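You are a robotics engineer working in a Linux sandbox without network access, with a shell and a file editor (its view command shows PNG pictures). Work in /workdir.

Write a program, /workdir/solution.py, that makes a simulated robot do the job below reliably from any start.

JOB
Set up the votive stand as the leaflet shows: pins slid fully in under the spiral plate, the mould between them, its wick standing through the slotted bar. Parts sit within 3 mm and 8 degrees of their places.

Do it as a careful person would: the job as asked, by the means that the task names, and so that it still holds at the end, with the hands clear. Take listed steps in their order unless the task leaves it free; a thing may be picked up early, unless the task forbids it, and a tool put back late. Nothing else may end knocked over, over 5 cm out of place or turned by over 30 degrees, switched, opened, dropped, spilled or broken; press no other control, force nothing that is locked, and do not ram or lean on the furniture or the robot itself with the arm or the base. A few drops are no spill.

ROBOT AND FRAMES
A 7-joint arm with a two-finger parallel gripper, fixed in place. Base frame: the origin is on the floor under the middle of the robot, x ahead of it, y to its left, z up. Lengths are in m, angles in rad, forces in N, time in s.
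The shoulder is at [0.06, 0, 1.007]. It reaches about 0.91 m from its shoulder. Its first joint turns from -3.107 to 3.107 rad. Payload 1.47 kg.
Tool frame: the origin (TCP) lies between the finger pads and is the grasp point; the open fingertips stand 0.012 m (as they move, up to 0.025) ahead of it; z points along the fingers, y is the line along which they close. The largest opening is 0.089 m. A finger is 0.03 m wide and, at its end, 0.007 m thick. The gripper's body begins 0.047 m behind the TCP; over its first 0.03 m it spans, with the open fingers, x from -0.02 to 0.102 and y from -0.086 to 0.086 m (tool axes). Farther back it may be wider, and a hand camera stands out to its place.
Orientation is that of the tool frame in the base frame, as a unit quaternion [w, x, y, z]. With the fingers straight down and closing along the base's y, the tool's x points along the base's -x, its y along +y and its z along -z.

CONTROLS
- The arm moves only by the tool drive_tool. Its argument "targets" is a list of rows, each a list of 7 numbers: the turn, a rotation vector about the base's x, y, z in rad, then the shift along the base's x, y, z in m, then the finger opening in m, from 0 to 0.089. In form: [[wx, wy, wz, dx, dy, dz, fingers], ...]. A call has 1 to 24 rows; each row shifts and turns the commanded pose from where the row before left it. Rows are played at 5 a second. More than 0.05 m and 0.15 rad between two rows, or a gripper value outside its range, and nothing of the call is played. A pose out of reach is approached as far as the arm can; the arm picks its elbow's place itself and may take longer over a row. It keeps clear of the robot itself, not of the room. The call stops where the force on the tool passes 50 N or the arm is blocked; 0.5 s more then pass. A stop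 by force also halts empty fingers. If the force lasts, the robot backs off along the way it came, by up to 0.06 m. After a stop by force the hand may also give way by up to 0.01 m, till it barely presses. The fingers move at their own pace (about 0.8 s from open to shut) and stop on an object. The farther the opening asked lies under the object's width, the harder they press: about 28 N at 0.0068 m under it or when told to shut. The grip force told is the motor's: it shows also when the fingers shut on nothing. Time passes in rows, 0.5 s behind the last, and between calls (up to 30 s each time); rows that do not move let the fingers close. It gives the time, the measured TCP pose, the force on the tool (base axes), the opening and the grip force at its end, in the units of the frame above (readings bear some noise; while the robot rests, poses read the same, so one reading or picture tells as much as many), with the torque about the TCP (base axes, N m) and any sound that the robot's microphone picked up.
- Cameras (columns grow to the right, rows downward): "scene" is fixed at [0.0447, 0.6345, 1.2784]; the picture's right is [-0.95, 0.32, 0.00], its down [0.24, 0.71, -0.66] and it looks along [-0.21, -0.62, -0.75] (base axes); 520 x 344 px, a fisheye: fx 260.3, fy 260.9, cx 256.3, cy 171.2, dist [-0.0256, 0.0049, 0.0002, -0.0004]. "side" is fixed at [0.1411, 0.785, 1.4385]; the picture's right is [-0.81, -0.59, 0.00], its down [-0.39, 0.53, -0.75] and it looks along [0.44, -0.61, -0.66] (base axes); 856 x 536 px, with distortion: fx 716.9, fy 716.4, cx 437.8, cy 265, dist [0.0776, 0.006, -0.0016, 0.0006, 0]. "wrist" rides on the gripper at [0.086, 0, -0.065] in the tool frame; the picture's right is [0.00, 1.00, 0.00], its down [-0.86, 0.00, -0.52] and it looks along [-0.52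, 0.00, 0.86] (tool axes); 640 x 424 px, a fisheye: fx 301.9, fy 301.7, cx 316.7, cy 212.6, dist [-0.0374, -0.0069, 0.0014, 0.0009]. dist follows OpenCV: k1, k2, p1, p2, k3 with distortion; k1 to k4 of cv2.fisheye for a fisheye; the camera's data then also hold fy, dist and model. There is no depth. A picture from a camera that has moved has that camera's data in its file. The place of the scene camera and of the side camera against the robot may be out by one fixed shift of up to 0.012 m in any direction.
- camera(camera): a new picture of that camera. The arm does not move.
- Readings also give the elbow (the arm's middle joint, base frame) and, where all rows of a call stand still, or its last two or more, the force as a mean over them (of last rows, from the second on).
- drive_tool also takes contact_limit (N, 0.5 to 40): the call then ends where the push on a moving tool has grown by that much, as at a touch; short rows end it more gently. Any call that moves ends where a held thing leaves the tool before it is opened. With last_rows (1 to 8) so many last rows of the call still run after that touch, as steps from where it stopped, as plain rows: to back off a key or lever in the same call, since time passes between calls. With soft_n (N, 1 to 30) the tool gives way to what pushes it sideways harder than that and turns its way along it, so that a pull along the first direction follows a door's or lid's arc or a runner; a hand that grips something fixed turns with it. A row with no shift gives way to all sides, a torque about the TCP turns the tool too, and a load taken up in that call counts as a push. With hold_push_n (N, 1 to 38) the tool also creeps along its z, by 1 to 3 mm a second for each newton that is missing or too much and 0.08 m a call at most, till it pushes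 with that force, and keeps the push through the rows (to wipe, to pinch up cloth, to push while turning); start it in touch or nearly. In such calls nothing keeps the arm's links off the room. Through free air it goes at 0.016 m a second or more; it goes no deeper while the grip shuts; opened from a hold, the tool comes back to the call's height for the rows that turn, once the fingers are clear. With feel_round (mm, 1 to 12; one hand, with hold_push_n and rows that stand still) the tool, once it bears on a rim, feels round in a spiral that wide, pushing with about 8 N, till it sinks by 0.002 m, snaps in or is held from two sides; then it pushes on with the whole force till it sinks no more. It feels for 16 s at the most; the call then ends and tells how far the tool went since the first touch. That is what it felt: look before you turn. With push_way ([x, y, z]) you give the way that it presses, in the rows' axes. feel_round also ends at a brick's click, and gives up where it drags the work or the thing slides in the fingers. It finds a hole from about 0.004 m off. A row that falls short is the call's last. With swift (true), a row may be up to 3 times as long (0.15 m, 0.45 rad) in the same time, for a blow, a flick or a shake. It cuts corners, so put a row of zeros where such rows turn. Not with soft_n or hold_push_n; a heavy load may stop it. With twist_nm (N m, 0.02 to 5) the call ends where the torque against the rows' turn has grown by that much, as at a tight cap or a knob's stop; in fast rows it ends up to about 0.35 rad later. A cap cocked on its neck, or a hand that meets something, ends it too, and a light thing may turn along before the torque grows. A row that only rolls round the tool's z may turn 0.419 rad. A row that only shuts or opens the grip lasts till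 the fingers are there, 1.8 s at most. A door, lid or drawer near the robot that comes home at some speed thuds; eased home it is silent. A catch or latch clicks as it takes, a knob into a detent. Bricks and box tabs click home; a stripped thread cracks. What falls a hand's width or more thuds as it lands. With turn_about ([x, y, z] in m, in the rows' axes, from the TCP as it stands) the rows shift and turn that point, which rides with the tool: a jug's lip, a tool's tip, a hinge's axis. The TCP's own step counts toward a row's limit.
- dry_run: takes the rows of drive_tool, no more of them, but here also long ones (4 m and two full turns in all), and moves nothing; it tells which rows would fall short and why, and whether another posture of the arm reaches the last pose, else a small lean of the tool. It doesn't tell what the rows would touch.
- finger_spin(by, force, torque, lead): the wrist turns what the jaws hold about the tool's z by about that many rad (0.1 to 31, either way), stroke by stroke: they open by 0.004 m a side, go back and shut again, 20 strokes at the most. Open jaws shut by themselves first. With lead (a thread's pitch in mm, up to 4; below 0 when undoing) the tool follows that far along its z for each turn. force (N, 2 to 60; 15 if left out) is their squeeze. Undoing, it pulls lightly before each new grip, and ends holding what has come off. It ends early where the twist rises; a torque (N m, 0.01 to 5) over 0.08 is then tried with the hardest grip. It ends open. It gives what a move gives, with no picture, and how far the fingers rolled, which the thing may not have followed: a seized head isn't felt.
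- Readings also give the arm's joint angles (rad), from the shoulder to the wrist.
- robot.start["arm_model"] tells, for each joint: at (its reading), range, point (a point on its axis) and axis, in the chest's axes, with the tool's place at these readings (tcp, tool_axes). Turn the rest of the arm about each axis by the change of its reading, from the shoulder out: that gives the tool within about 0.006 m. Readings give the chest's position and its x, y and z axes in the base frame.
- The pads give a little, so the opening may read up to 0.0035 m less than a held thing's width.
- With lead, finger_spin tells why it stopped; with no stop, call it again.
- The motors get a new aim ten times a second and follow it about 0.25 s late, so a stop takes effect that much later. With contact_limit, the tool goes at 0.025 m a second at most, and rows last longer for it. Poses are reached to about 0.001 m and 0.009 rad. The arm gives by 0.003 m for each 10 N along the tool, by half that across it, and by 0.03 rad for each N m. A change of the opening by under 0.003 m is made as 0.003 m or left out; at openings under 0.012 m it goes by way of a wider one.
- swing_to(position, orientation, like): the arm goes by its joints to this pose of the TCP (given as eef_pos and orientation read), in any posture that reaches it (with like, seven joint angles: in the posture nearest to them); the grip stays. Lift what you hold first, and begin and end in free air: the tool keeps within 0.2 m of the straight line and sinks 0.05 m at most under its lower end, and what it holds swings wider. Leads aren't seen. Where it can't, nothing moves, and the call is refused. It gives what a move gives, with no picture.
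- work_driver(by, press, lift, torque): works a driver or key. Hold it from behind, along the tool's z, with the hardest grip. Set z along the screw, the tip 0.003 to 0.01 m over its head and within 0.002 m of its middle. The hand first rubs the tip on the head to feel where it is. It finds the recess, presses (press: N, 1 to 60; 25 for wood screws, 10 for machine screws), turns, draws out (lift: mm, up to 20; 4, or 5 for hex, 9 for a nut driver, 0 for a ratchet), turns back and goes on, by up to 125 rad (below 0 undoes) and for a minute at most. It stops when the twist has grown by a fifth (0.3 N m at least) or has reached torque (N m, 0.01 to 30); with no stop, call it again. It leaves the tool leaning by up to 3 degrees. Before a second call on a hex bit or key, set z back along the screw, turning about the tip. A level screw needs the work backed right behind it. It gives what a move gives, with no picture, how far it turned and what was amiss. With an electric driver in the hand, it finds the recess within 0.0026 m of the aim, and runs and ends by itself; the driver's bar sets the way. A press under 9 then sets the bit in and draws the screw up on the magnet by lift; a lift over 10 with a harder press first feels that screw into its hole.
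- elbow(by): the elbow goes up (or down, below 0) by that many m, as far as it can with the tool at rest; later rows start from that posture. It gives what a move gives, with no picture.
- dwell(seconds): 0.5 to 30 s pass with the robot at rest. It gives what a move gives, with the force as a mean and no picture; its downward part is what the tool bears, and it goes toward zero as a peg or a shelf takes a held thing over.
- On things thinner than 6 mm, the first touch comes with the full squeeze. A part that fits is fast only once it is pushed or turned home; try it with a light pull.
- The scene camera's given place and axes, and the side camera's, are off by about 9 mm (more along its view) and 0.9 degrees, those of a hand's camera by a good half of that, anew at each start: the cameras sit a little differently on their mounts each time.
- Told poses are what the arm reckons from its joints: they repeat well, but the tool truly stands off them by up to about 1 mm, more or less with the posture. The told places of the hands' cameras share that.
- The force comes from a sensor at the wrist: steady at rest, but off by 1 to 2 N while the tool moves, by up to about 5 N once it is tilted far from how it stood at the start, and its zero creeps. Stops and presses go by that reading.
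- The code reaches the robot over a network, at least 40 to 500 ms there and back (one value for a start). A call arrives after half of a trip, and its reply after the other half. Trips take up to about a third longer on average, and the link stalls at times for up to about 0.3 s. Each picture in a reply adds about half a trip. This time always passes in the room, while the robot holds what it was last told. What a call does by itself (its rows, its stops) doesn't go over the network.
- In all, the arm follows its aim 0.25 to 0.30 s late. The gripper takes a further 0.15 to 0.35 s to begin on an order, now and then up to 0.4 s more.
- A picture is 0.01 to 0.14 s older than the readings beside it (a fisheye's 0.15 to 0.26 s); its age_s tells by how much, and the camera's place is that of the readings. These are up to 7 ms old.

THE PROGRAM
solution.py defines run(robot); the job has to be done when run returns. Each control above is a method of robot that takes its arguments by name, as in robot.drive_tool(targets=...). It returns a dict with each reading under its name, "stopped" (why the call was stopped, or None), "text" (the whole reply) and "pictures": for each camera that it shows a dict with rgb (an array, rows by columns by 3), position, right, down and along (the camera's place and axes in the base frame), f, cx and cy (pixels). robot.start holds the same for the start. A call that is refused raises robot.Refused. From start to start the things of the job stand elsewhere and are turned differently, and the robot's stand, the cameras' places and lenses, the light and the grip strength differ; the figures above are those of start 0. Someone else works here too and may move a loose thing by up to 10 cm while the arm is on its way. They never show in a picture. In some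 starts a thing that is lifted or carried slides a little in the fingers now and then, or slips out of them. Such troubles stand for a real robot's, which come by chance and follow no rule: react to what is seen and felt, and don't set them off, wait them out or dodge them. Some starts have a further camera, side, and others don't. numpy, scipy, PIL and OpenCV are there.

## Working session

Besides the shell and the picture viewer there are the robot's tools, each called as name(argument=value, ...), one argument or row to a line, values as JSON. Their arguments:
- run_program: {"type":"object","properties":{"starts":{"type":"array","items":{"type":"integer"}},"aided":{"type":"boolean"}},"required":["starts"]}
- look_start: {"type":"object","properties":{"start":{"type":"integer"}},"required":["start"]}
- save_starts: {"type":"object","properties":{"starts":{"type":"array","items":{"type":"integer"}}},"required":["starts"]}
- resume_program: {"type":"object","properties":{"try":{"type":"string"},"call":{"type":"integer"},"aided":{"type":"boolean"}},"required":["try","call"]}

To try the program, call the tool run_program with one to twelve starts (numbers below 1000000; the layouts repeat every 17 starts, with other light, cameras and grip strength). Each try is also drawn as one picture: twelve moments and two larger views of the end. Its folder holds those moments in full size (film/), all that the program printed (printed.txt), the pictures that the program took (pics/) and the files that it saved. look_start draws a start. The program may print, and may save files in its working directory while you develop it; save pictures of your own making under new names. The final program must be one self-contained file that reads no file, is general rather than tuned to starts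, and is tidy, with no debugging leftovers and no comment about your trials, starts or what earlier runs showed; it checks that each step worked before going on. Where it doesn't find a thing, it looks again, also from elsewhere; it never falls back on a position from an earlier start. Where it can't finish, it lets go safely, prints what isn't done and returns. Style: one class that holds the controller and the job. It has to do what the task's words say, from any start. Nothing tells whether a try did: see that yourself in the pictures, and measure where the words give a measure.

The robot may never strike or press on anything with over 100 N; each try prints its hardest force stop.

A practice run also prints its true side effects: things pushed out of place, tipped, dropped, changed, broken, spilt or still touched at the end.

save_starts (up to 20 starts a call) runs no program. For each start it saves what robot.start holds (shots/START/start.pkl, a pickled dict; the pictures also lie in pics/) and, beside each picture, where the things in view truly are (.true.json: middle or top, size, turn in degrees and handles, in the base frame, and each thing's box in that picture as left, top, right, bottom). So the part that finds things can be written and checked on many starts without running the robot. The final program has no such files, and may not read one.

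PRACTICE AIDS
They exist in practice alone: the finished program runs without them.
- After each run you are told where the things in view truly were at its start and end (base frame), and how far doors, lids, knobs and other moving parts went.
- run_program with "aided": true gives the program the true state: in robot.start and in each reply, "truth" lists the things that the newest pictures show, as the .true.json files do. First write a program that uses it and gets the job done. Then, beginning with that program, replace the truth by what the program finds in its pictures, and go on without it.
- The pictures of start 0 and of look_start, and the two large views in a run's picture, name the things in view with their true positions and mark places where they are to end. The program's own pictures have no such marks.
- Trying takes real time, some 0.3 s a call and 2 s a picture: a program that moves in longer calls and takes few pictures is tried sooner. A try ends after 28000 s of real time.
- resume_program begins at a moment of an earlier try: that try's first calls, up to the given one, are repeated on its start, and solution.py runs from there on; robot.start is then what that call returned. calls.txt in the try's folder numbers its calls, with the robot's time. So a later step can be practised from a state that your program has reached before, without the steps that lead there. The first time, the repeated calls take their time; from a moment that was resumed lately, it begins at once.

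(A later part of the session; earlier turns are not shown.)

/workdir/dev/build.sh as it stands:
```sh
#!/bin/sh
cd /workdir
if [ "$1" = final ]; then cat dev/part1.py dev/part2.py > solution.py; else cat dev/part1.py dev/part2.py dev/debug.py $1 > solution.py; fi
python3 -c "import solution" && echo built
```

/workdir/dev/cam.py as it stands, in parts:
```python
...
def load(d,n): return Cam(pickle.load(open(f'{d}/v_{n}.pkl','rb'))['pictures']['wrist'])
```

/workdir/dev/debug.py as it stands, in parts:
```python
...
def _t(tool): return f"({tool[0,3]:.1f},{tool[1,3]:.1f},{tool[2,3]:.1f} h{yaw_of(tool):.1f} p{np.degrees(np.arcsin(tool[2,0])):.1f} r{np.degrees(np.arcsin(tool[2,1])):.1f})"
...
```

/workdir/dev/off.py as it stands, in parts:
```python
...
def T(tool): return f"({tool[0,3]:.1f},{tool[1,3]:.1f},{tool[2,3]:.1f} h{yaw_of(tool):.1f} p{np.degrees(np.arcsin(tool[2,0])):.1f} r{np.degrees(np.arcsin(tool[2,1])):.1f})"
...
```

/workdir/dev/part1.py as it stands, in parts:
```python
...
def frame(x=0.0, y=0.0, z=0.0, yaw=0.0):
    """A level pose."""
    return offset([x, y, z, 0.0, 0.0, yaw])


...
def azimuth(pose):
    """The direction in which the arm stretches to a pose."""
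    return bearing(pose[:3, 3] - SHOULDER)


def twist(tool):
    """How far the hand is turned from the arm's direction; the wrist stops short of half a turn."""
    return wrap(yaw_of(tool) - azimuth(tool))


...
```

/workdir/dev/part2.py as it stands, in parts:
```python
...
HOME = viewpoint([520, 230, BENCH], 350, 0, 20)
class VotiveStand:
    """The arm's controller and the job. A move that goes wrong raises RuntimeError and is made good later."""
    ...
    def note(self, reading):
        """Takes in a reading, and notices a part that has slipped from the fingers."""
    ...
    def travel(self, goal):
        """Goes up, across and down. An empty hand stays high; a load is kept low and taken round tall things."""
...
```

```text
EVENTS +first | +second | +third | +fourth | +plate | +mould | +wick | +bar | maxj3 1.6
missing [] cpu 32

start 32: the program ran to its end; ended at 901 s after 514 calls; force stops 0; side effects: none; picture: runs/025_start32/film.png
truly, at the start (base frame, m): sliding pin middle [0.535, 0.394, 0.736], turned -66.0 degrees; sliding pin middle [0.503, 0.424, 0.736], turned -79.0 degrees; sliding pin middle [0.507, 0.343, 0.736], turned -57.0 degrees; sliding pin middle [0.619, 0.411, 0.736], turned 70.0 degrees; spiral plate middle [0.502, 0.14, 0.733], turned -73.0 degrees; votive mould middle [0.712, 0.475, 0.745], turned 116.0 degrees; short wooden wick middle [0.722, 0.175, 0.763], turned -90.0 degrees; slotted bar middle [0.722, 0.065, 0.735], turned -90.0 degrees
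truly, at the end (base frame, m): sliding pin middle [0.669, 0.3, 0.739], turned 0.0 degrees; sliding pin middle [0.637, 0.332, 0.739], turned -89.0 degrees; sliding pin middle [0.637, 0.268, 0.739], turned -88.0 degrees; sliding pin middle [0.605, 0.3, 0.739], turned 93.0 degrees; spiral plate middle [0.636, 0.292, 0.743], turned -92.0 degrees; votive mould middle [0.637, 0.3, 0.761], turned 113.0 degrees; short wooden wick middle [0.637, 0.3, 0.781], turned -90.0 degrees; slotted bar middle [0.636, 0.3, 0.79], turned -90.0 degrees; votive stand leaflet middle [0.904, 0.361, 0.848], turned -84.0 degrees
 (636.0,300.9,739.9 y-92.1 l0.3) support 0.86
[ 893.8|512]    refine bar [106, 107, 108] (635.5,300.7,784.1 y-90.2 l0.0) -> (635.3,300.1,784.7 y-90.2 l1.1) support 0.90
[ 893.8|512] inspect first pin:0.30 second pin:0.47 third pin:0.15 fourth pin:0.70 plate:0.29 mould:0.12 wick:0.29 bar:0.30 
[ 896.3|513] set_fingers 40.0 -> 40.0 force 0.0 F [0.5, 0.2, 0.1] 
The votive stand is set up.
                                                                                                                                                                                                                                                                                                                                                                                                                                                                                                                                                                                                                                                                                                                                                                                                                                                                                                                                                                                                                                                                                                                                                                                                                                                                                                                                                                                                                                                      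                                                                                                                                                                                                                                                                                                                                                                                                                                                                                                                      
EVENTS !the pin does not go into its place | down | hunt pin l3 z2 t0.79 | +first | +second | +third | +fourth | faults pin | hunt pin l4 z4 t0.92 | +plate | +mould | +wick | +bar | maxj3 1.3
missing [] cpu 39

start 33: the program ran to its end; ended at 696 s after 432 calls; force stops 0; side effects: none; picture: runs/025_start33/film.png
truly, at the start (base frame, m): sliding pin middle [0.452, 0.261, 0.736], turned 82.0 degrees; sliding pin middle [0.422, 0.204, 0.736], turned -171.0 degrees; sliding pin middle [0.688, 0.262, 0.736], turned -74.0 degrees; sliding pin middle [0.549, 0.319, 0.736], turned -94.0 degrees; spiral plate middle [0.449, -0.024, 0.733], turned -77.0 degrees; votive mould middle [0.685, 0.352, 0.745], turned 86.0 degrees; short wooden wick middle [0.672, 0.025, 0.763], turned -90.0 degrees; slotted bar middle [0.672, -0.085, 0.735], turned -90.0 degrees
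truly, at the end (base frame, m): sliding pin middle [0.587, 0.182, 0.739], turned 91.0 degrees; sliding pin middle [0.555, 0.15, 0.739], turned -180.0 degrees; sliding pin middle [0.587, 0.119, 0.739], turned -90.0 degrees; sliding pin middle [0.619, 0.15, 0.739], turned -88.0 degrees; spiral plate middle [0.587, 0.142, 0.743], turned -92.0 degrees; votive mould middle [0.587, 0.15, 0.761], turned 64.0 degrees; short wooden wick middle [0.587, 0.15, 0.781], turned -90.0 degrees; slotted bar middle [0.587, 0.15, 0.79], turned -92.0 degrees; weight pin middle [0.532, 0.58, 0.754], turned 90.0 degrees; votive stand leaflet middle [0.868, 0.051, 0.848], turned -94.0 degrees; small funnel middle [0.587, 0.58, 0.745], turned 90.0 degrees
, 93] (586.3,150.7,741.0 y-90.1 l0.0) -> (586.8,150.8,741.0 y-90.7 l0.6) support 0.98
[ 689.3|430]    refine bar [91, 92, 93] (586.3,150.7,785.0 y-90.1 l0.0) -> (586.3,150.2,785.2 y-91.7 l0.3) support 0.97
[ 689.3|430] inspect first pin:0.21 second pin:0.33 third pin:0.15 fourth pin:0.16 plate:0.38 mould:0.05 wick:0.12 bar:0.24 
[ 691.1|431] set_fingers 40.0 -> 40.0 force 0.1 F [-0.6, -0.3, 0.1] 
The votive stand is set up.
                                                                                                                                                                                                                                                                                                                                                                                                                                                                                                                                                                                                                                                                                                                                                                                                                                                                                                                                                                                                                                                                                                                                                                                                                                                                            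                                                                                                                                                                                                                                                                                                                                                                                                                                                                                                                                                                                                                                                                                                
EVENTS +first | +second | +third | +fourth | +plate | !the mould is no longer where it was | hunt mould l0 z-0 t1.41 | +mould | +wick | +bar | maxj3 1.4
missing [] cpu 37

start 34: the program ran to its end; ended at 827 s after 403 calls; force stops 0; side effects: none; picture: runs/025_start34/film.png
truly, at the start (base frame, m): sliding pin middle [0.518, 0.394, 0.736], turned -93.0 degrees; sliding pin middle [0.538, 0.477, 0.736], turned -67.0 degrees; sliding pin middle [0.456, 0.396, 0.736], turned -72.0 degrees; sliding pin middle [0.653, 0.503, 0.736], turned -82.0 degrees; spiral plate middle [0.454, 0.151, 0.733], turned -120.0 degrees; votive mould middle [0.666, 0.411, 0.745], turned 107.0 degrees; short wooden wick middle [0.672, 0.175, 0.763], turned -90.0 degrees; slotted bar middle [0.672, 0.065, 0.735], turned -90.0 degrees
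truly, at the end (base frame, m): sliding pin middle [0.587, 0.268, 0.739], turned -91.0 degrees; sliding pin middle [0.555, 0.3, 0.739], turned -91.0 degrees; sliding pin middle [0.619, 0.3, 0.739], turned -89.0 degrees; sliding pin middle [0.587, 0.332, 0.739], turned -90.0 degrees; spiral plate middle [0.587, 0.292, 0.743], turned -92.0 degrees; votive mould middle [0.587, 0.301, 0.761], turned 104.0 degrees; short wooden wick middle [0.587, 0.3, 0.781], turned -90.0 degrees; slotted bar middle [0.587, 0.3, 0.79], turned -89.0 degrees; votive stand leaflet middle [0.817, 0.288, 0.848], turned -88.0 degrees
734.9 y-90.0 l0.2) support 0.89
[ 819.4|401]    refine wick [85, 86, 87] (586.9,300.5,740.8 y-90.0 l0.0) -> (586.9,300.1,740.6 y-89.9 l0.1) support 0.96
[ 819.4|401]    refine bar [85, 86, 87] (586.9,300.5,784.8 y-90.0 l0.0) -> (586.7,300.0,785.0 y-89.5 l0.1) support 0.96
[ 819.4|401] inspect first pin:0.21 second pin:0.24 third pin:0.17 fourth pin:0.12 plate:0.34 mould:0.27 wick:0.18 bar:0.23 
[ 822.1|402] set_fingers 40.0 -> 40.2 force 0.1 F [0.2, 0.2, 0.3] 
The votive stand is set up.
                                                                                                                                                                                                                                                                                                                                                                                                                                                                                                                                                                                                                                                                                                                                                                                                                                                                                                                                                                                                                                                                                                                                                                                                                                                                                                                                         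                                                                                                                                                                                                                                                                                                                                                                                                                                                                                                                                                                                                                                   
EVENTS +first | +second | +third | +fourth | +plate | +mould | +wick | +bar | maxj3 1.7
missing [] cpu 28

start 35: the program ran to its end; ended at 648 s after 413 calls; force stops 0; side effects: none; picture: runs/025_start35/film.png
truly, at the start (base frame, m): sliding pin middle [0.427, 0.313, 0.736], turned 153.0 degrees; sliding pin middle [0.452, 0.387, 0.736], turned -90.0 degrees; sliding pin middle [0.563, 0.411, 0.736], turned -90.0 degrees; sliding pin middle [0.545, 0.441, 0.736], turned -73.0 degrees; spiral plate middle [0.452, 0.193, 0.733], turned -77.0 degrees; votive mould middle [0.663, 0.423, 0.745], turned 112.0 degrees; short wooden wick middle [0.672, 0.175, 0.763], turned -90.0 degrees; slotted bar middle [0.672, 0.065, 0.735], turned -90.0 degrees
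truly, at the end (base frame, m): sliding pin middle [0.587, 0.332, 0.739], turned 90.0 degrees; sliding pin middle [0.555, 0.3, 0.739], turned -90.0 degrees; sliding pin middle [0.587, 0.268, 0.739], turned -90.0 degrees; sliding pin middle [0.619, 0.3, 0.739], turned -91.0 degrees; spiral plate middle [0.587, 0.291, 0.743], turned -92.0 degrees; votive mould middle [0.587, 0.3, 0.761], turned 109.0 degrees; short wooden wick middle [0.587, 0.3, 0.781], turned -90.0 degrees; slotted bar middle [0.587, 0.299, 0.79], turned -91.0 degrees; votive stand leaflet middle [0.819, 0.311, 0.848], turned -93.0 degrees
734.4 y-90.1 l0.5) support 0.86
[ 641.9|411]    refine wick [83, 84, 85] (587.2,299.8,740.4 y-90.1 l0.0) -> (587.0,299.0,740.4 y-90.7 l0.4) support 0.97
[ 641.9|411]    refine bar [83, 84, 85] (587.2,299.8,784.4 y-90.1 l0.0) -> (587.2,298.8,784.8 y-90.7 l0.6) support 0.93
[ 641.9|411] inspect first pin:0.22 second pin:0.12 third pin:0.16 fourth pin:0.23 plate:0.34 mould:0.33 wick:0.21 bar:0.43 
[ 643.9|412] set_fingers 40.0 -> 40.0 force 0.1 F [0.4, 0.3, 0.4] 
The votive stand is set up.
                                                                                                                                                                                                                                                                                                                                                                                                                                                                                                                                                                                                                                                                                                                                                                                                                                                                                                                                                                                                                                                                                                                                                                                                                                                                                                                                          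                                                                                                                                                                                                                                                                                                                                                                                                                                                                                                                                                                                                                                  
EVENTS +first | +second | +third | +fourth | +plate | +mould | +wick | +bar | maxj3 1.2
missing [] cpu 28

start 36: the program ran to its end; ended at 662 s after 404 calls; force stops 0; side effects: none; picture: runs/025_start36/film.png
truly, at the start (base frame, m): sliding pin middle [0.627, 0.399, 0.736], turned -56.0 degrees; sliding pin middle [0.509, 0.401, 0.736], turned -107.0 degrees; sliding pin middle [0.475, 0.328, 0.736], turned -112.0 degrees; sliding pin middle [0.641, 0.434, 0.736], turned -82.0 degrees; spiral plate middle [0.445, 0.071, 0.733], turned 70.0 degrees; votive mould middle [0.705, 0.436, 0.745], turned 106.0 degrees; short wooden wick middle [0.672, 0.125, 0.763], turned -90.0 degrees; slotted bar middle [0.672, 0.008, 0.735], turned -88.0 degrees
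truly, at the end (base frame, m): sliding pin middle [0.619, 0.25, 0.739], turned 0.0 degrees; sliding pin middle [0.555, 0.25, 0.739], turned -91.0 degrees; sliding pin middle [0.587, 0.218, 0.739], turned -92.0 degrees; sliding pin middle [0.587, 0.282, 0.739], turned -1.0 degrees; spiral plate middle [0.587, 0.241, 0.743], turned -92.0 degrees; votive mould middle [0.586, 0.249, 0.761], turned 103.0 degrees; short wooden wick middle [0.587, 0.25, 0.781], turned -90.0 degrees; slotted bar middle [0.587, 0.25, 0.79], turned -93.0 degrees; votive stand leaflet middle [0.87, 0.228, 0.848], turned -91.0 degrees
35.2 y-89.8 l0.3) support 0.81
[ 655.2|402]    refine wick [84, 85, 86] (586.8,251.5,741.2 y-89.8 l0.0) -> (587.0,250.8,740.9 y-91.6 l0.6) support 0.92
[ 655.2|402]    refine bar [84, 85, 86] (586.8,251.5,785.2 y-89.8 l0.0) -> (586.5,251.3,785.2 y-92.4 l0.8) support 0.96
[ 655.2|402] inspect first pin:0.21 second pin:0.21 third pin:0.26 fourth pin:0.41 plate:0.28 mould:0.70 wick:0.29 bar:0.41 
[ 657.1|403] set_fingers 40.0 -> 40.0 force 0.0 F [0.2, 0.4, -0.3] 
The votive stand is set up.
                                                                                                                                                                                                                                                                                                                                                                                                                                                                                                                                                                                                                                                                                                                                                                                                                                                                                                                                                                                                                                                                                                                                                                                                                                                                                                                                         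                                                                                                                                                                                                                                                                                                                                                                                                                                                                                                                                                                                                                                   
EVENTS +first | +second | +third | +fourth | +plate | +mould | +wick | +bar | maxj3 1.2
missing [] cpu 30

start 37: the program ran to its end; ended at 635 s after 388 calls; force stops 0; side effects: none; picture: runs/025_start37/film.png
truly, at the start (base frame, m): sliding pin middle [0.619, 0.373, 0.736], turned -33.0 degrees; sliding pin middle [0.628, 0.451, 0.736], turned 68.0 degrees; sliding pin middle [0.558, 0.393, 0.736], turned -125.0 degrees; sliding pin middle [0.435, 0.325, 0.736], turned 162.0 degrees; spiral plate middle [0.419, 0.153, 0.733], turned 149.0 degrees; votive mould middle [0.72, 0.425, 0.745], turned 102.0 degrees; short wooden wick middle [0.672, 0.125, 0.763], turned -90.0 degrees; slotted bar middle [0.672, 0.015, 0.735], turned -90.0 degrees
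truly, at the end (base frame, m): sliding pin middle [0.587, 0.219, 0.739], turned -1.0 degrees; sliding pin middle [0.587, 0.282, 0.739], turned 90.0 degrees; sliding pin middle [0.619, 0.25, 0.739], turned -91.0 degrees; sliding pin middle [0.555, 0.25, 0.739], turned 178.0 degrees; spiral plate middle [0.587, 0.242, 0.743], turned -92.0 degrees; votive mould middle [0.587, 0.25, 0.761], turned 101.0 degrees; short wooden wick middle [0.587, 0.25, 0.781], turned -90.0 degrees; slotted bar middle [0.587, 0.25, 0.79], turned -90.0 degrees; votive stand leaflet middle [0.831, 0.153, 0.848], turned -93.0 degrees
735.1 y-89.9 l0.2) support 0.97
[ 628.2|386]    refine wick [86, 87, 88] (586.5,250.6,741.2 y-89.9 l0.0) -> (586.4,250.9,741.0 y-91.1 l0.0) support 0.96
[ 628.2|386]    refine bar [86, 87, 88] (586.5,250.6,785.2 y-89.9 l0.0) -> (586.4,250.4,785.5 y-90.3 l1.1) support 0.98
[ 628.2|386] inspect first pin:0.25 second pin:0.24 third pin:0.22 fourth pin:0.15 plate:0.35 mould:0.38 wick:0.18 bar:0.17 
[ 630.0|387] set_fingers 40.0 -> 40.3 force 0.0 F [0.4, 0.1, 0.0] 
The votive stand is set up.
                                                                                                                                                                                                                                                                                                                                                                                                                                                                                                                                                                                                                                                                                                                                                                                                                                                                                                                                                                                                                                                                                                                                                                                                                                                                                                                                        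                                                                                                                                                                                                                                                                                                                                                                                                                                                                                                                                                                                                                                    
EVENTS +first | +second | +third | +fourth | +plate | +mould | +wick | +bar | maxj3 1.2
missing [] cpu 32

start 38: the program ran to its end; ended at 796 s after 400 calls; force stops 0; side effects: none; picture: runs/025_start38/film.png
truly, at the start (base frame, m): sliding pin middle [0.503, 0.308, 0.736], turned -91.0 degrees; sliding pin middle [0.588, 0.32, 0.736], turned -121.0 degrees; sliding pin middle [0.657, 0.305, 0.736], turned -50.0 degrees; sliding pin middle [0.644, 0.344, 0.736], turned 13.0 degrees; spiral plate middle [0.464, 0.058, 0.733], turned -137.0 degrees; votive mould middle [0.753, 0.309, 0.745], turned 120.0 degrees; short wooden wick middle [0.722, 0.075, 0.763], turned -90.0 degrees; slotted bar middle [0.722, -0.035, 0.735], turned -90.0 degrees
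truly, at the end (base frame, m): sliding pin middle [0.637, 0.232, 0.739], turned -90.0 degrees; sliding pin middle [0.668, 0.2, 0.739], turned -90.0 degrees; sliding pin middle [0.637, 0.168, 0.739], turned -90.0 degrees; sliding pin middle [0.605, 0.2, 0.739], turned 1.0 degrees; spiral plate middle [0.637, 0.192, 0.743], turned -92.0 degrees; votive mould middle [0.637, 0.2, 0.761], turned 113.0 degrees; short wooden wick middle [0.638, 0.2, 0.781], turned -90.0 degrees; slotted bar middle [0.637, 0.2, 0.79], turned -92.0 degrees; votive stand leaflet middle [0.926, 0.178, 0.848], turned -91.0 degrees
35.4 y-90.1 l0.3) support 0.87
[ 787.9|398]    refine wick [87, 88, 89] (636.9,200.1,741.3 y-90.1 l0.0) -> (637.2,199.6,741.1 y-90.5 l0.2) support 0.93
[ 787.9|398]    refine bar [87, 88, 89] (636.9,200.1,785.3 y-90.1 l0.0) -> (637.3,199.7,785.6 y-91.6 l0.3) support 0.97
[ 787.9|398] inspect first pin:0.26 second pin:0.29 third pin:0.39 fourth pin:0.22 plate:0.35 mould:0.19 wick:0.27 bar:0.25 
[ 790.5|399] set_fingers 40.0 -> 40.0 force 0.0 F [0.3, -0.2, 0.0] 
The votive stand is set up.
                                                                                                                                                                                                                                                                                                                                                                                                                                                                                                                                                                                                                                                                                                                                                                                                                                                                                                                                                                                                                                                                                                                                                                                                                                                                                                                                             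                                                                                                                                                                                                                                                                                                                                                                                                                                                                                                                                                                                                                               
EVENTS +first | +second | +third | +fourth | +plate | +mould | +wick | +bar | maxj3 1.7
missing [] cpu 30

start 39: the program ran to its end; ended at 1239 s after 748 calls; force stops 0; side effects: pressed on wallx- with the arm or base; picture: runs/025_start39/film.png
truly, at the start (base frame, m): sliding pin middle [0.444, 0.337, 0.736], turned -125.0 degrees; sliding pin middle [0.531, 0.413, 0.736], turned -52.0 degrees; sliding pin middle [0.73, 0.337, 0.736], turned -49.0 degrees; sliding pin middle [0.622, 0.435, 0.736], turned -113.0 degrees; spiral plate middle [0.488, 0.109, 0.733], turned -139.0 degrees; votive mould middle [0.739, 0.446, 0.745], turned 91.0 degrees; short wooden wick middle [0.722, 0.175, 0.763], turned -90.0 degrees; slotted bar middle [0.722, 0.065, 0.735], turned -90.0 degrees
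truly, at the end (base frame, m): sliding pin middle [0.637, 0.332, 0.739], turned 179.0 degrees; sliding pin middle [0.669, 0.3, 0.739], turned -2.0 degrees; sliding pin middle [0.637, 0.268, 0.739], turned 0.0 degrees; sliding pin middle [0.605, 0.3, 0.739], turned 0.0 degrees; spiral plate middle [0.637, 0.292, 0.743], turned -92.0 degrees; votive mould middle [0.637, 0.3, 0.761], turned 82.0 degrees; short wooden wick middle [0.637, 0.301, 0.781], turned -90.0 degrees; slotted bar middle [0.637, 0.3, 0.79], turned -88.0 degrees; votive stand leaflet middle [0.884, 0.379, 0.848], turned -92.0 degrees
                                                                                                                                                                                                                                                                                                                                                                                                                                                                                                                                                                                                                                                                                                                                                                                                                                                                                                                                                                                                                                                                                                                                                                                                                                                                                                                                                                                                                                                                                                                                                                                                                                                                                                                                                                                                                                                            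                                                                       
EVENTS !the arm stopped in row 10: the arm was blocked; the commande | !the arm stopped in row 10: the arm was blocked (forearm on s | +first | REAL-SLIP pin | !the pin slipped from the fingers | hunt pin l97 z8 t0.82 | !the pin is no longer where it was | hunt pin l95 z8 t0.68 | hunt pin l96 z8 t0.88 | REAL-SLIP pin | !the pin slipped from the fingers | hunt pin l95 z8 t0.89 | down | hunt pin l98 z8 t0.90 | +second | down | hunt pin l97 z8 t0.88 | REAL-SLIP pin | !the pin slipped from the fingers | hunt pin l97 z8 t0.83 | down | hunt pin l1 z1 t0.97 | +third | +fourth | +plate | +mould | +wick | +bar | maxj3 1.3
missing [] cpu 112

start 40: the program ran to its end; ended at 688 s after 413 calls; force stops 0; side effects: none; picture: runs/025_start40/film.png
truly, at the start (base frame, m): sliding pin middle [0.454, 0.274, 0.736], turned -93.0 degrees; sliding pin middle [0.58, 0.3, 0.736], turned -74.0 degrees; sliding pin middle [0.47, 0.316, 0.736], turned -123.0 degrees; sliding pin middle [0.524, 0.343, 0.736], turned 111.0 degrees; spiral plate middle [0.44, 0.06, 0.733], turned -9.0 degrees; votive mould middle [0.643, 0.365, 0.745], turned 103.0 degrees; short wooden wick middle [0.672, 0.075, 0.763], turned -90.0 degrees; slotted bar middle [0.672, -0.035, 0.735], turned -90.0 degrees
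truly, at the end (base frame, m): sliding pin middle [0.618, 0.2, 0.739], turned -90.0 degrees; sliding pin middle [0.587, 0.168, 0.739], turned -90.0 degrees; sliding pin middle [0.587, 0.233, 0.739], turned -180.0 degrees; sliding pin middle [0.554, 0.2, 0.739], turned 92.0 degrees; spiral plate middle [0.586, 0.192, 0.743], turned -92.0 degrees; votive mould middle [0.586, 0.2, 0.761], turned 84.0 degrees; short wooden wick middle [0.586, 0.201, 0.781], turned -89.0 degrees; slotted bar middle [0.587, 0.2, 0.79], turned -89.0 degrees; votive stand leaflet middle [0.805, 0.088, 0.848], turned -86.0 degrees
35.6 y-89.9 l0.1) support 0.90
[ 681.1|411]    refine wick [83, 84, 85] (586.7,200.3,741.4 y-89.9 l0.0) -> (586.9,200.8,741.1 y-88.1 l0.7) support 0.96
[ 681.1|411]    refine bar [83, 84, 85] (586.7,200.3,785.4 y-89.9 l0.0) -> (586.6,199.8,785.6 y-88.8 l2.3) support 0.97
[ 681.1|411] inspect first pin:0.20 second pin:0.14 third pin:0.29 fourth pin:0.14 plate:0.33 mould:0.63 wick:0.30 bar:0.40 
[ 683.1|412] set_fingers 40.0 -> 39.9 force 0.0 F [1.1, -0.4, 0.3] 
The votive stand is set up.
                                                                                                                                                                                                                                                                                                                                                                                                                                                                                                                                                                                                                                                                                                                                                                                                                                                                                                                                                                                                                                                                                                                                                                                                                                                                                                                                          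                                                                                                                                                                                                                                                                                                                                                                                                                                                                                                                                                                                                                                  
EVENTS +first | +second | +third | +fourth | +plate | +mould | +wick | +bar | maxj3 1.5
missing [] cpu 32
```

```bash
cd /workdir; head -60 runs/025_start39/printed.txt | grep -v "   refine" | sed 's/  */ /g' | cut -c1-420; head -12 runs/025_start39/calls.txt | cut -c1-600
```

```text
[ 5.6|2] !! the arm stopped in row 10: the arm was blocked; the commanded pose is now the measured one
Setback: the arm stopped in row 10: the arm was blocked; the commanded pose is now the measured one.
[ 12.4|4] !! the arm stopped in row 10: the arm was blocked (forearm on something outside); the commanded pose is now the measured one
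Setback: the arm stopped in row 10: the arm was blocked (forearm on something outside); the commanded pose is now the measured one.
[ 22.8|9] look 1 (507.5,229.5,966.7 h-0.0 p35.9 r-0.1) w 22.0 J [0.3, -0.2, 0.3, 2.4, -0.7, 0.4, 1.1]
[ 25.5|12] look 2 (515.6,231.7,970.9 h-0.0 p35.9 r-0.1) w 22.0 J [0.3, -0.1, 0.3, 2.4, -0.7, 0.4, 1.1]
[ 29.4|15] look 3 (515.3,450.9,970.9 h0.0 p36.1 r0.1) w 22.0 J [0.5, 0.4, 0.4, 1.7, -0.9, 0.9, 1.5]
[ 34.1|18] look 4 (604.6,278.2,860.8 h35.6 p31.1 r-0.2) w 22.0 J [-0.3, 0.5, 0.7, 2.1, -0.8, 0.2, 0.4]
[ 39.6|21] look 5 (612.0,325.3,861.5 h135.8 p0.2 r0.3) w 22.0 J [-0.1, 1.0, 1.1, 1.3, -0.8, 1.3, -1.4]
[ 45.1|24] look 6 (666.1,322.7,861.9 h35.6 p-0.2 r-0.2) w 22.0 J [0.1, 1.0, 0.8, 1.0, -0.7, 1.4, 0.1]
[ 50.6|27] look 7 (652.8,268.4,861.7 h-64.2 p-0.0 r0.2) w 22.0 J [0.1, 0.8, 0.5, 1.3, -0.4, 1.2, 1.8]
[ 54.2|30] look 8 (619.9,337.8,861.0 h-64.1 p30.9 r0.1) w 22.0 J [0.6, 0.9, 0.3, 1.1, -0.8, 1.4, 2.1]
[ 54.2|30] calibrate mount [-2.84 -1.16 3.97] [-0.31 0.7 0.16] base (637.5,299.7,718.1 y-90.1 l0.0) 
[ 59.6|33] look 9 (545.0,230.1,971.6 h-0.2 p20.1 r-0.0) w 22.0 J [-0.2, 0.0, 0.7, 2.1, -0.3, 0.7, 0.7]
[ 63.5|36] look 10 (546.7,449.8,972.1 h0.3 p20.0 r0.2) w 22.0 J [0.3, 0.6, 0.7, 1.4, -0.7, 1.1, 1.2]
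[ 63.5|36] survey bar(722.9,63.1,730.1 y90.1 l0.0) wick(722.2,174.6,722.1 y91.6 l0.0) mould(739.3,445.4,718.1 y53.1 l0.0) plate(495.0,114.7,718.1 y-138.1 l0.0) pin(730.1,336.3,718.1 y131.2 l0.0) pin(530.9,412.3,718.1 y125.3 l0.0) pin(443.6,336.7,718.1 y144.0 l0.0) pin(622.9,433.9,718.1 y157.2 l0.0) (cpu 1.6)
[ 63.5|36] plan_fitting first pin place (637.4,261.9,759.1 h89.9 p10.0 r0.0) 
[ 63.5|36] TAKE pin (730.1,336.3,718.1 y131.2 l0.0) tool (725.3,332.1,756.1 h41.2 p10.0 r0.0)
[ 66.3|37] set_fingers 22.0 -> 22.0 force 0.1 F [-0.1, 0.0, -0.1] 
[ 71.0|40] look 11 (725.5,331.7,808.8 h41.2 p9.9 r0.1) w 22.0 J [0.1, 1.2, 0.7, 0.9, -0.7, 1.1, -0.0]
[ 73.3|43] look 12 (723.9,332.8,786.2 h40.7 p10.3 r-0.3) w 22.0 J [0.1, 1.2, 0.7, 0.9, -0.7, 1.1, 0.0]
[ 79.0|49] settle miss [ 0.32 -0.47 0.86] turn [-0.09 0.64 0.29] 
[ 81.5|50] drive {'contact_limit': 4} -> (725.6,331.4,755.8 h41.4 p9.5 r-0.4) miss [ 0.1 -0.5 -0.3] F [0.3, -0.1, 0.0] w 22.0 
[ 83.1|51] set_fingers 0.0 -> 8.0 force 28.1 F [0.1, 0.2, 0.0] 
[ 85.2|54] look 13 (725.6,331.9,765.0 h41.2 p9.4 r-0.2) w 8.0 J [0.1, 1.3, 0.7, 0.8, -0.7, 1.1, -0.0]
[ 90.3|57] look 14 (637.8,257.7,776.8 h90.3 p9.7 r0.2) w 8.0 J [-0.3, 1.0, 1.0, 1.5, -0.8, 1.0, -0.8]
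[ 92.3|59] drive {'contact_limit': 4} -> (638.0,259.2,769.3 h90.2 p10.2 r0.0) miss [0. 0.1 0.4] F [0.1, -0.1, -0.1] w 8.0 
[ 98.2|66] settle miss [ 0.19 0.35 -0.22] turn [-0.12 0.51 -0.5 ] 
[ 101.1|67] drive {'contact_limit': 2.5} -> (637.8,258.2,759.3 h89.7 p10.1 r-0.5) miss [ 0. -0.5 8.2] stopped in row 11 F [0.4, 0.1, 0.8] w 8.0 
[ 101.1|67] feel_in True over 0.20 
[ 104.0|68] drive {'contact_limit': 3} -> (637.6,261.7,759.3 h89.7 p9.9 r-0.5) miss [-0.2 -7.5 0. ] stopped in row 12 F [-0.1, -0.7, 0.0] w 8.0 
[ 105.5|69] drive {'contact_limit': 3} -> (637.6,261.7,759.3 h89.7 p9.9 r-0.8) miss [-0. -7. 0.] stopped in row 4: F [0.7, -1.0, 0.1] w 8.0 
[ 107.1|70] set_fingers 22.0 -> 21.7 force 0.1 F [0.5, -0.2, -0.1] 
[ 108.8|71] fit first pin 
[ 113.1|74] look 15 (623.6,310.0,850.4 h142.3 p0.1 r0.1) w 21.7 J [-0.1, 1.0, 1.1, 1.3, -0.9, 1.3, -1.6]
[ 119.2|77] look 16 (653.0,307.7,850.2 h27.7 p0.1 r-0.2) w 21.7 J [0.1, 0.9, 0.7, 1.2, -0.6, 1.2, 0.3]
[ 125.3|80] look 17 (637.8,283.0,849.6 h-87.9 p-0.1 r0.1) w 21.7 J [0.1, 0.8, 0.5, 1.4, -0.3, 1.1, 2.2]
[ 125.3|80] inspect first pin:0.13 
[ 131.1|83] look 18 (546.0,230.2,972.2 h0.0 p20.1 r0.2) w 21.7 J [-0.3, 0.0, 0.8, 2.1, -0.3, 0.7, 0.7]
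[ 135.1|86] look 19 (545.8,449.9,972.1 h-0.1 p19.7 r-0.0) w 21.7 J [0.3, 0.6, 0.7, 1.4, -0.7, 1.1, 1.2]
[ 135.1|86] survey bar(722.5,63.4,730.1 y90.1 l0.0) wick(722.2,174.3,722.1 y91.4 l0.0) mould(739.2,445.2,718.1 y63.4 l0.0) plate(494.8,114.7,718.1 y-138.0 l0.0) pin(443.7,336.8,718.1 y143.9 l0.0) pin(530.8,412.3,718.1 y126.3 l0.0) pin(622.8,433.9,718.1 y156.6 l0.0) (cpu 2.9)
[ 135.1|86] plan_fitting second pin place (676.0,299.7,759.9 h179.9 p0.0 r0.0) 
[ 135.1|86] TAKE pin (622.8,433.9,718.1 y156.6 l0.0) tool (620.0,427.5,756.9 h66.6 p0.0 r0.0)
[ 139.3|87] set_fingers 22.0 -> 21.7 force 0.1 F [-0.1, -0.1, 0.3] 
[ 144.5|90] look 20 (619.5,427.6,807.4 h66.8 p0.3 r0.1) w 21.7 J [0.3, 1.2, 0.8, 0.9, -0.8, 1.3, -0.2]
1 3.3 s drive_tool
2 5.6 s drive_tool
3 10.7 s drive_tool
4 12.4 s drive_tool
5 14.9 s drive_tool
6 19.9 s swing_to
7 21.7 s drive_tool
8 22.8 s dwell
9 22.9 s camera
10 24.4 s drive_tool
11 25.5 s dwell
12 25.6 s camera
```

View /workdir/runs/025_start39/film.png

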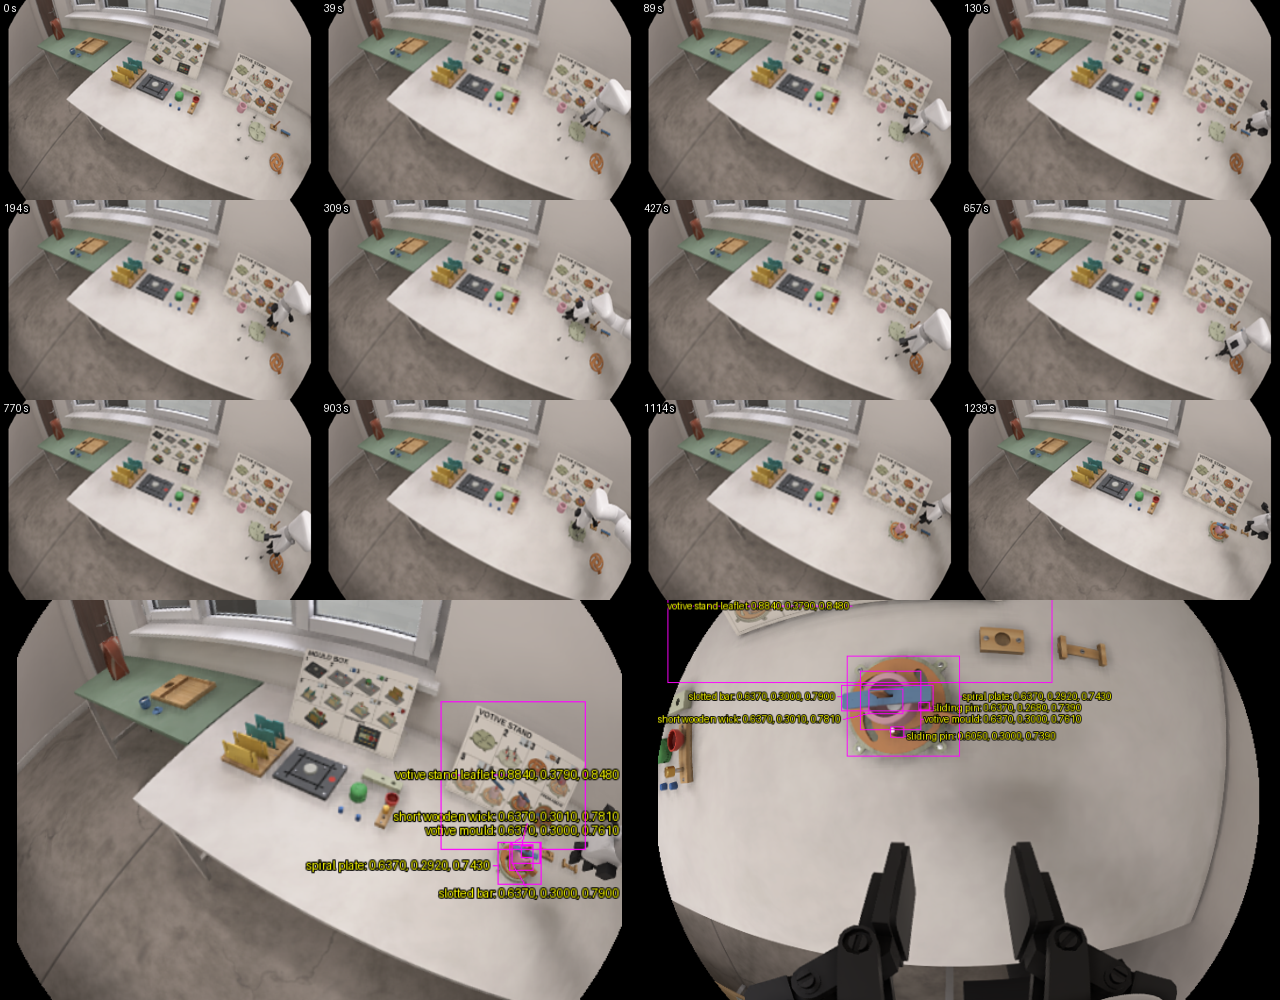

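save_starts(
  starts=[39,22,1000,1001,1002,1003,1004,1005,1006,1007,1008,1009,1010,1011,1012,1013,1014,1015,1016,1017],
)

```text
shots/39: start.pkl, pics/000_scene.true.json, pics/000_wrist.true.json, pics/000_side.true.json
shots/22: start.pkl, pics/000_scene.true.json, pics/000_wrist.true.json, pics/000_side.true.json
shots/1000: start.pkl, pics/000_scene.true.json, pics/000_wrist.true.json, pics/000_side.true.json
shots/1001: start.pkl, pics/000_scene.true.json, pics/000_wrist.true.json, pics/000_side.true.json
shots/1002: start.pkl, pics/000_scene.true.json, pics/000_wrist.true.json, pics/000_side.true.json
shots/1003: start.pkl, pics/000_scene.true.json, pics/000_wrist.true.json, pics/000_side.true.json
shots/1004: start.pkl, pics/000_scene.true.json, pics/000_wrist.true.json, pics/000_side.true.json
shots/1005: start.pkl, pics/000_scene.true.json, pics/000_wrist.true.json, pics/000_side.true.json
shots/1006: start.pkl, pics/000_scene.true.json, pics/000_wrist.true.json, pics/000_side.true.json
shots/1007: start.pkl, pics/000_scene.true.json, pics/000_wrist.true.json, pics/000_side.true.json
shots/1008: start.pkl, pics/000_scene.true.json, pics/000_wrist.true.json, pics/000_side.true.json
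shots/1009: start.pkl, pics/000_scene.true.json, pics/000_wrist.true.json, pics/000_side.true.json
shots/1010: start.pkl, pics/000_scene.true.json, pics/000_wrist.true.json, pics/000_side.true.json
shots/1011: start.pkl, pics/000_scene.true.json, pics/000_wrist.true.json, pics/000_side.true.json
shots/1012: start.pkl, pics/000_scene.true.json, pics/000_wrist.true.json, pics/000_side.true.json
shots/1013: start.pkl, pics/000_scene.true.json, pics/000_wrist.true.json, pics/000_side.true.json
shots/1014: start.pkl, pics/000_scene.true.json, pics/000_wrist.true.json, pics/000_side.true.json
shots/1015: start.pkl, pics/000_scene.true.json, pics/000_wrist.true.json, pics/000_side.true.json
shots/1016: start.pkl, pics/000_scene.true.json, pics/000_wrist.true.json, pics/000_side.true.json
shots/1017: start.pkl, pics/000_scene.true.json, pics/000_wrist.true.json, pics/000_side.true.json
```

```bash
cd /workdir; cat > /tmp/st.py <<'E'
exec(open('/workdir/dev/off.py').read())
import os
for s in sorted(map(int,os.listdir('/workdir/shots')),key=lambda s:(s%17,s)):
    d=pickle.load(open(f'/workdir/shots/{s}/start.pkl','rb'))
    t=frame(*(1000*np.array(d['eef_pos']))); t[:3,:3]=Rotation.from_quat(np.roll(d['orientation'],-1)).as_matrix()
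    print(s%17,s,T(t),'az %.0f tw %.0f'%(azimuth(t),twist(t)),np.round(d['joint angles'],2).tolist(),np.round(1000*np.array(d['elbow'])).tolist())
print(d.keys()); print(d['arm_model'])
E
python3 /tmp/st.py
```

```text
0 0 (158.2,348.6,973.5 h180.0 p0.1 r-0.1) az 74 tw 106 [1.27, -0.36, 0.02, 2.38, 0.01, 1.12, -1.86] [42.0, -52.0, 1299.0]
0 1003 (248.3,442.8,1013.3 h180.0 p0.0 r0.0) az 67 tw 113 [1.12, 0.01, 0.04, 1.89, 0.0, 1.24, -1.97] [82.0, 52.0, 1299.0]
1 1 (450.6,242.7,1008.7 h180.0 p0.1 r0.0) az 32 tw 148 [0.55, -0.05, 0.0, 1.98, 0.0, 1.22, -2.59] [91.0, 19.0, 1302.0]
1 1004 (191.8,414.6,1040.4 h180.0 p0.0 r0.0) az 72 tw 108 [1.24, -0.15, 0.02, 1.99, 0.0, 1.3, -1.88] [62.0, 8.0, 1305.0]
2 2 (421.5,327.9,1044.1 h-179.9 p-0.0 r0.0) az 42 tw 138 [0.7, 0.03, 0.03, 1.78, -0.0, 1.33, -2.4] [105.0, 41.0, 1298.0]
2 1005 (191.9,363.4,965.1 h180.0 p0.0 r0.0) az 70 tw 110 [1.24, -0.27, -0.01, 2.33, -0.0, 1.09, -1.92] [51.0, -27.0, 1303.0]
3 3 (193.4,434.7,962.1 h180.0 p0.0 r0.0) az 73 tw 107 [1.26, -0.04, 0.01, 2.1, 0.0, 1.08, -1.87] [72.0, 38.0, 1302.0]
3 1006 (456.2,-81.8,965.4 h-179.8 p-0.0 r0.0) az -12 tw -168 [-1.75, -0.94, 1.18, 2.2, 0.85, 1.47, 2.24] [148.0, 212.0, 1196.0]
4 4 (283.1,262.1,1020.5 h180.0 p0.0 r0.0) az 50 tw 130 [0.87, -0.46, -0.0, 2.32, -0.0, 1.28, -2.28] [7.0, -63.0, 1293.0]
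4 1007 (402.2,351.4,1063.7 h-179.9 p-0.0 r0.0) az 46 tw 134 [0.79, 0.04, 0.01, 1.72, 0.0, 1.38, -2.34] [104.0, 45.0, 1298.0]
5 5 (458.1,66.9,1034.9 h180.0 p-0.1 r0.0) az 10 tw 170 [1.6, -0.74, -1.06, 2.07, -0.64, 1.51, -2.42] [112.0, -178.0, 1240.0]
5 22 (446.6,146.7,1059.8 h179.9 p0.0 r0.0) az 21 tw 159 [1.66, -0.53, -1.02, 1.99, -0.45, 1.46, -2.38] [115.0, -120.0, 1274.0]
5 39 (489.5,-6.6,1005.6 h180.0 p0.0 r0.0) az -1 tw -179 [1.49, -0.66, -1.2, 2.06, -0.62, 1.4, -2.64] [95.0, -169.0, 1249.0]
5 1008 (424.5,130.6,1023.6 h180.0 p0.0 r0.0) az 20 tw 160 [1.23, -0.44, -0.74, 2.18, -0.3, 1.31, -2.52] [63.0, -96.0, 1289.0]
6 6 (456.5,-76.3,1028.2 h180.0 p0.0 r0.0) az -11 tw -169 [-1.69, -0.83, 1.08, 2.07, 0.7, 1.55, 2.34] [129.0, 192.0, 1224.0]
6 1009 (444.8,127.7,1028.5 h-179.9 p-0.0 r0.0) az 18 tw 162 [1.63, -0.6, -1.03, 2.09, -0.52, 1.41, -2.37] [113.0, -141.0, 1264.0]
7 7 (311.7,288.0,1023.3 h179.9 p0.0 r0.0) az 49 tw 131 [0.85, -0.32, 0.0, 2.21, 0.0, 1.26, -2.29] [31.0, -32.0, 1301.0]
7 1010 (452.0,-101.0,978.6 h-179.9 p-0.0 r0.0) az -14 tw -165 [-1.77, -0.88, 1.16, 2.18, 0.79, 1.46, 2.23] [150.0, 199.0, 1209.0]
8 8 (151.3,418.8,1001.6 h180.0 p0.0 r0.1) az 78 tw 102 [1.34, -0.16, 0.02, 2.11, 0.0, 1.19, -1.79] [60.0, 6.0, 1305.0]
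8 1011 (444.3,26.7,1048.4 h-179.9 p-0.0 r0.0) az 4 tw 176 [1.43, -0.76, -0.98, 2.09, -0.61, 1.54, -2.52] [78.0, -184.0, 1240.0]
9 9 (445.7,124.8,1015.2 h-179.9 p-0.0 r0.0) az 18 tw 162 [1.62, -0.61, -1.05, 2.13, -0.53, 1.38, -2.37] [113.0, -143.0, 1263.0]
9 1012 (473.0,124.4,986.4 h-179.9 p-0.0 r0.0) az 17 tw 163 [1.72, -0.53, -1.22, 2.11, -0.52, 1.27, -2.43] [128.0, -124.0, 1269.0]
10 10 (405.0,223.7,1033.8 h-179.9 p-0.0 r0.0) az 33 tw 147 [0.85, -0.24, -0.25, 2.09, -0.06, 1.28, -2.52] [57.0, -23.0, 1304.0]
10 1013 (321.6,415.9,991.0 h180.0 p0.0 r0.0) az 58 tw 122 [1.0, 0.06, 0.0, 1.9, 0.0, 1.18, -2.13] [97.0, 58.0, 1297.0]
11 11 (182.9,495.8,1042.3 h180.0 p0.0 r0.0) az 76 tw 104 [1.33, 0.11, 0.0, 1.7, 0.0, 1.34, -1.81] [80.0, 81.0, 1293.0]
11 1014 (451.1,-104.5,1043.4 h180.0 p-0.1 r0.2) az -15 tw -165 [-1.73, -0.76, 1.06, 2.04, 0.65, 1.55, 2.31] [135.0, 175.0, 1236.0]
12 12 (461.7,-28.4,957.7 h-179.8 p-0.0 r0.0) az -4 tw -176 [1.46, 1.08, -1.96, 2.2, 0.96, 1.57, 2.29] [136.0, 242.0, 1162.0]
12 1015 (215.5,297.7,970.3 h180.0 p-0.0 r-0.1) az 62 tw 118 [1.05, -0.46, 0.04, 2.47, 0.02, 1.13, -2.07] [17.0, -71.0, 1293.0]
13 13 (457.3,74.7,1018.0 h-179.9 p-0.1 r-0.0) az 11 tw 169 [1.62, -0.75, -1.09, 2.11, -0.65, 1.47, -2.39] [115.0, -180.0, 1238.0]
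13 1016 (376.6,-106.8,1066.1 h-179.9 p-0.0 r0.1) az -19 tw -161 [-1.61, -0.9, 0.81, 2.17, 0.61, 1.66, 2.18] [106.0, 205.0, 1218.0]
14 14 (396.4,314.4,1060.6 h-179.9 p-0.0 r0.0) az 43 tw 137 [0.71, -0.06, 0.04, 1.84, 0.0, 1.36, -2.39] [84.0, 23.0, 1303.0]
14 1000 (447.1,-118.6,1046.4 h179.9 p0.1 r-0.1) az -17 tw -163 [-1.76, -0.76, 1.06, 2.03, 0.64, 1.55, 2.28] [139.0, 170.0, 1238.0]
14 1017 (417.2,333.4,1013.6 h-179.9 p-0.0 r0.0) az 43 tw 137 [0.72, 0.04, 0.03, 1.86, -0.0, 1.24, -2.39] [107.0, 43.0, 1298.0]
15 15 (427.5,320.3,1001.7 h-179.9 p-0.0 r0.0) az 41 tw 139 [0.68, 0.04, 0.04, 1.9, -0.0, 1.21, -2.42] [108.0, 42.0, 1298.0]
15 1001 (462.5,-16.3,999.1 h180.0 p0.1 r0.0) az -2 tw -178 [1.45, 1.1, -2.04, 2.12, 0.92, 1.68, 2.32] [137.0, 242.0, 1162.0]
16 16 (443.1,-134.3,1002.6 h180.0 p-0.1 r0.2) az -19 tw -161 [-1.84, -0.84, 1.12, 2.13, 0.74, 1.49, 2.18] [160.0, 182.0, 1220.0]
16 1002 (459.0,-61.4,983.5 h-179.9 p-0.0 r0.0) az -9 tw -171 [-1.69, -0.92, 1.15, 2.17, 0.81, 1.5, 2.31] [133.0, 212.0, 1203.0]
dict_keys(['stopped', 'text', 'time', 'eef_pos', 'orientation', 'ft_force', 'ft_torque', 'grip_width', 'gripper_force', 'joint angles', 'elbow', 'chest position', 'chest axes', 'pictures', 'arm_model'])
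{'at': [-1.68791, -0.91508, 1.14843, 2.1691, 0.81071, 1.49557, 2.30925], 'range': [[-3.05433, 3.05433], [-2.02458, 2.05949], [-3.05433, 3.05433], [-0.05236, 3.15905], [-3.05433, 3.05433], [-1.65806, 3.10669], [-3.05433, 3.05433]], 'point': [[0.06, 0.0, 0.0], [0.06, 0.0, 0.0], [0.0871, 0.2306, 0.1786], [0.1331, 0.212, 0.1957], [0.4076, -0.0053, 0.2233], [0.4076, -0.0053, 0.2233], [0.4588, -0.0615, 0.1263]], 'axis': [[0.0, 0.0, 1.0], [0.9932, -0.1168, 0.0], [0.0926, 0.7872, 0.6097], [0.4721, 0.5044, -0.723], [0.6722, -0.7366, -0.0749], [0.7386, 0.6741, -0.0004], [-0.0001, -0.0004, -1.0]], 'slides': [False, False, False, False, False, False, False], 'tcp': [0.4588, -0.0616, -0.0235], 'tool_axes': [[-1.0, -0.0014, 0.0001], [-0.0014, 1.0, -0.0004], [-0.0001, -0.0004, -1.0]]}
```

```bash
cd /workdir; cat > /tmp/a.py <<'E'
import json,numpy as np,cv2
c=json.load(open('/workdir/start0/pics/000_side.json'))
K=np.array([[c['f'],0,c['cx']],[0,c['fy'],c['cy']],[0,0,1]])
for p in [(408,75),(560,135),(700,188),(200,165),(0,250)]:
    u=cv2.undistortPoints(np.array([[p]],float),K,np.array(c['dist']))[0,0]
    r=u[0]*np.array(c['right'])+u[1]*np.array(c['down'])+np.array(c['along']); o=np.array(c['position'])
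    print(p,np.round(o+r*(0.72-o[2])/r[2],3))
E
python3 /tmp/a.py
cat > /tmp/x.py <<'E'

def run(robot):
    job = VotiveStand(robot)
    goal = frame(*HOME[:3, 3], azimuth(HOME) - azimuth(job.tool)) @ frame(*-job.tool[:3, 3]) @ job.tool
    print(_t(job.tool), _t(goal), twist(job.tool), twist(goal))
    real = robot.drive_tool
    class R:
        Refused = robot.Refused
        def drive_tool(s, targets, **k):
            print(np.round(np.array(targets)[:, :6] * [57.3, 57.3, 57.3, 1000, 1000, 1000]).astype(int).tolist())
            for r in targets:
                o = real(targets=[r], **k); job.note(o)
                print(_t(job.tool), np.round(o['joint angles'], 2).tolist(), np.round(1000 * np.array(o['elbow'])).tolist(), (o['stopped'] or '')[:40])
                if o['stopped'] or o['elbow'][1] < -0.215: raise SystemExit
            return o
    job.robot = R()
    try: job.travel(goal)
    except SystemExit: pass
E
dev/build.sh /tmp/x.py
```

```text
(408, 75) [ 1.035 -0.334  0.72 ]
(560, 135) [ 0.653 -0.31   0.72 ]
(700, 188) [ 0.376 -0.296  0.72 ]
(200, 165) [1.12  0.159 0.72 ]
(0, 250) [1.174 0.489 0.72 ]
built
```

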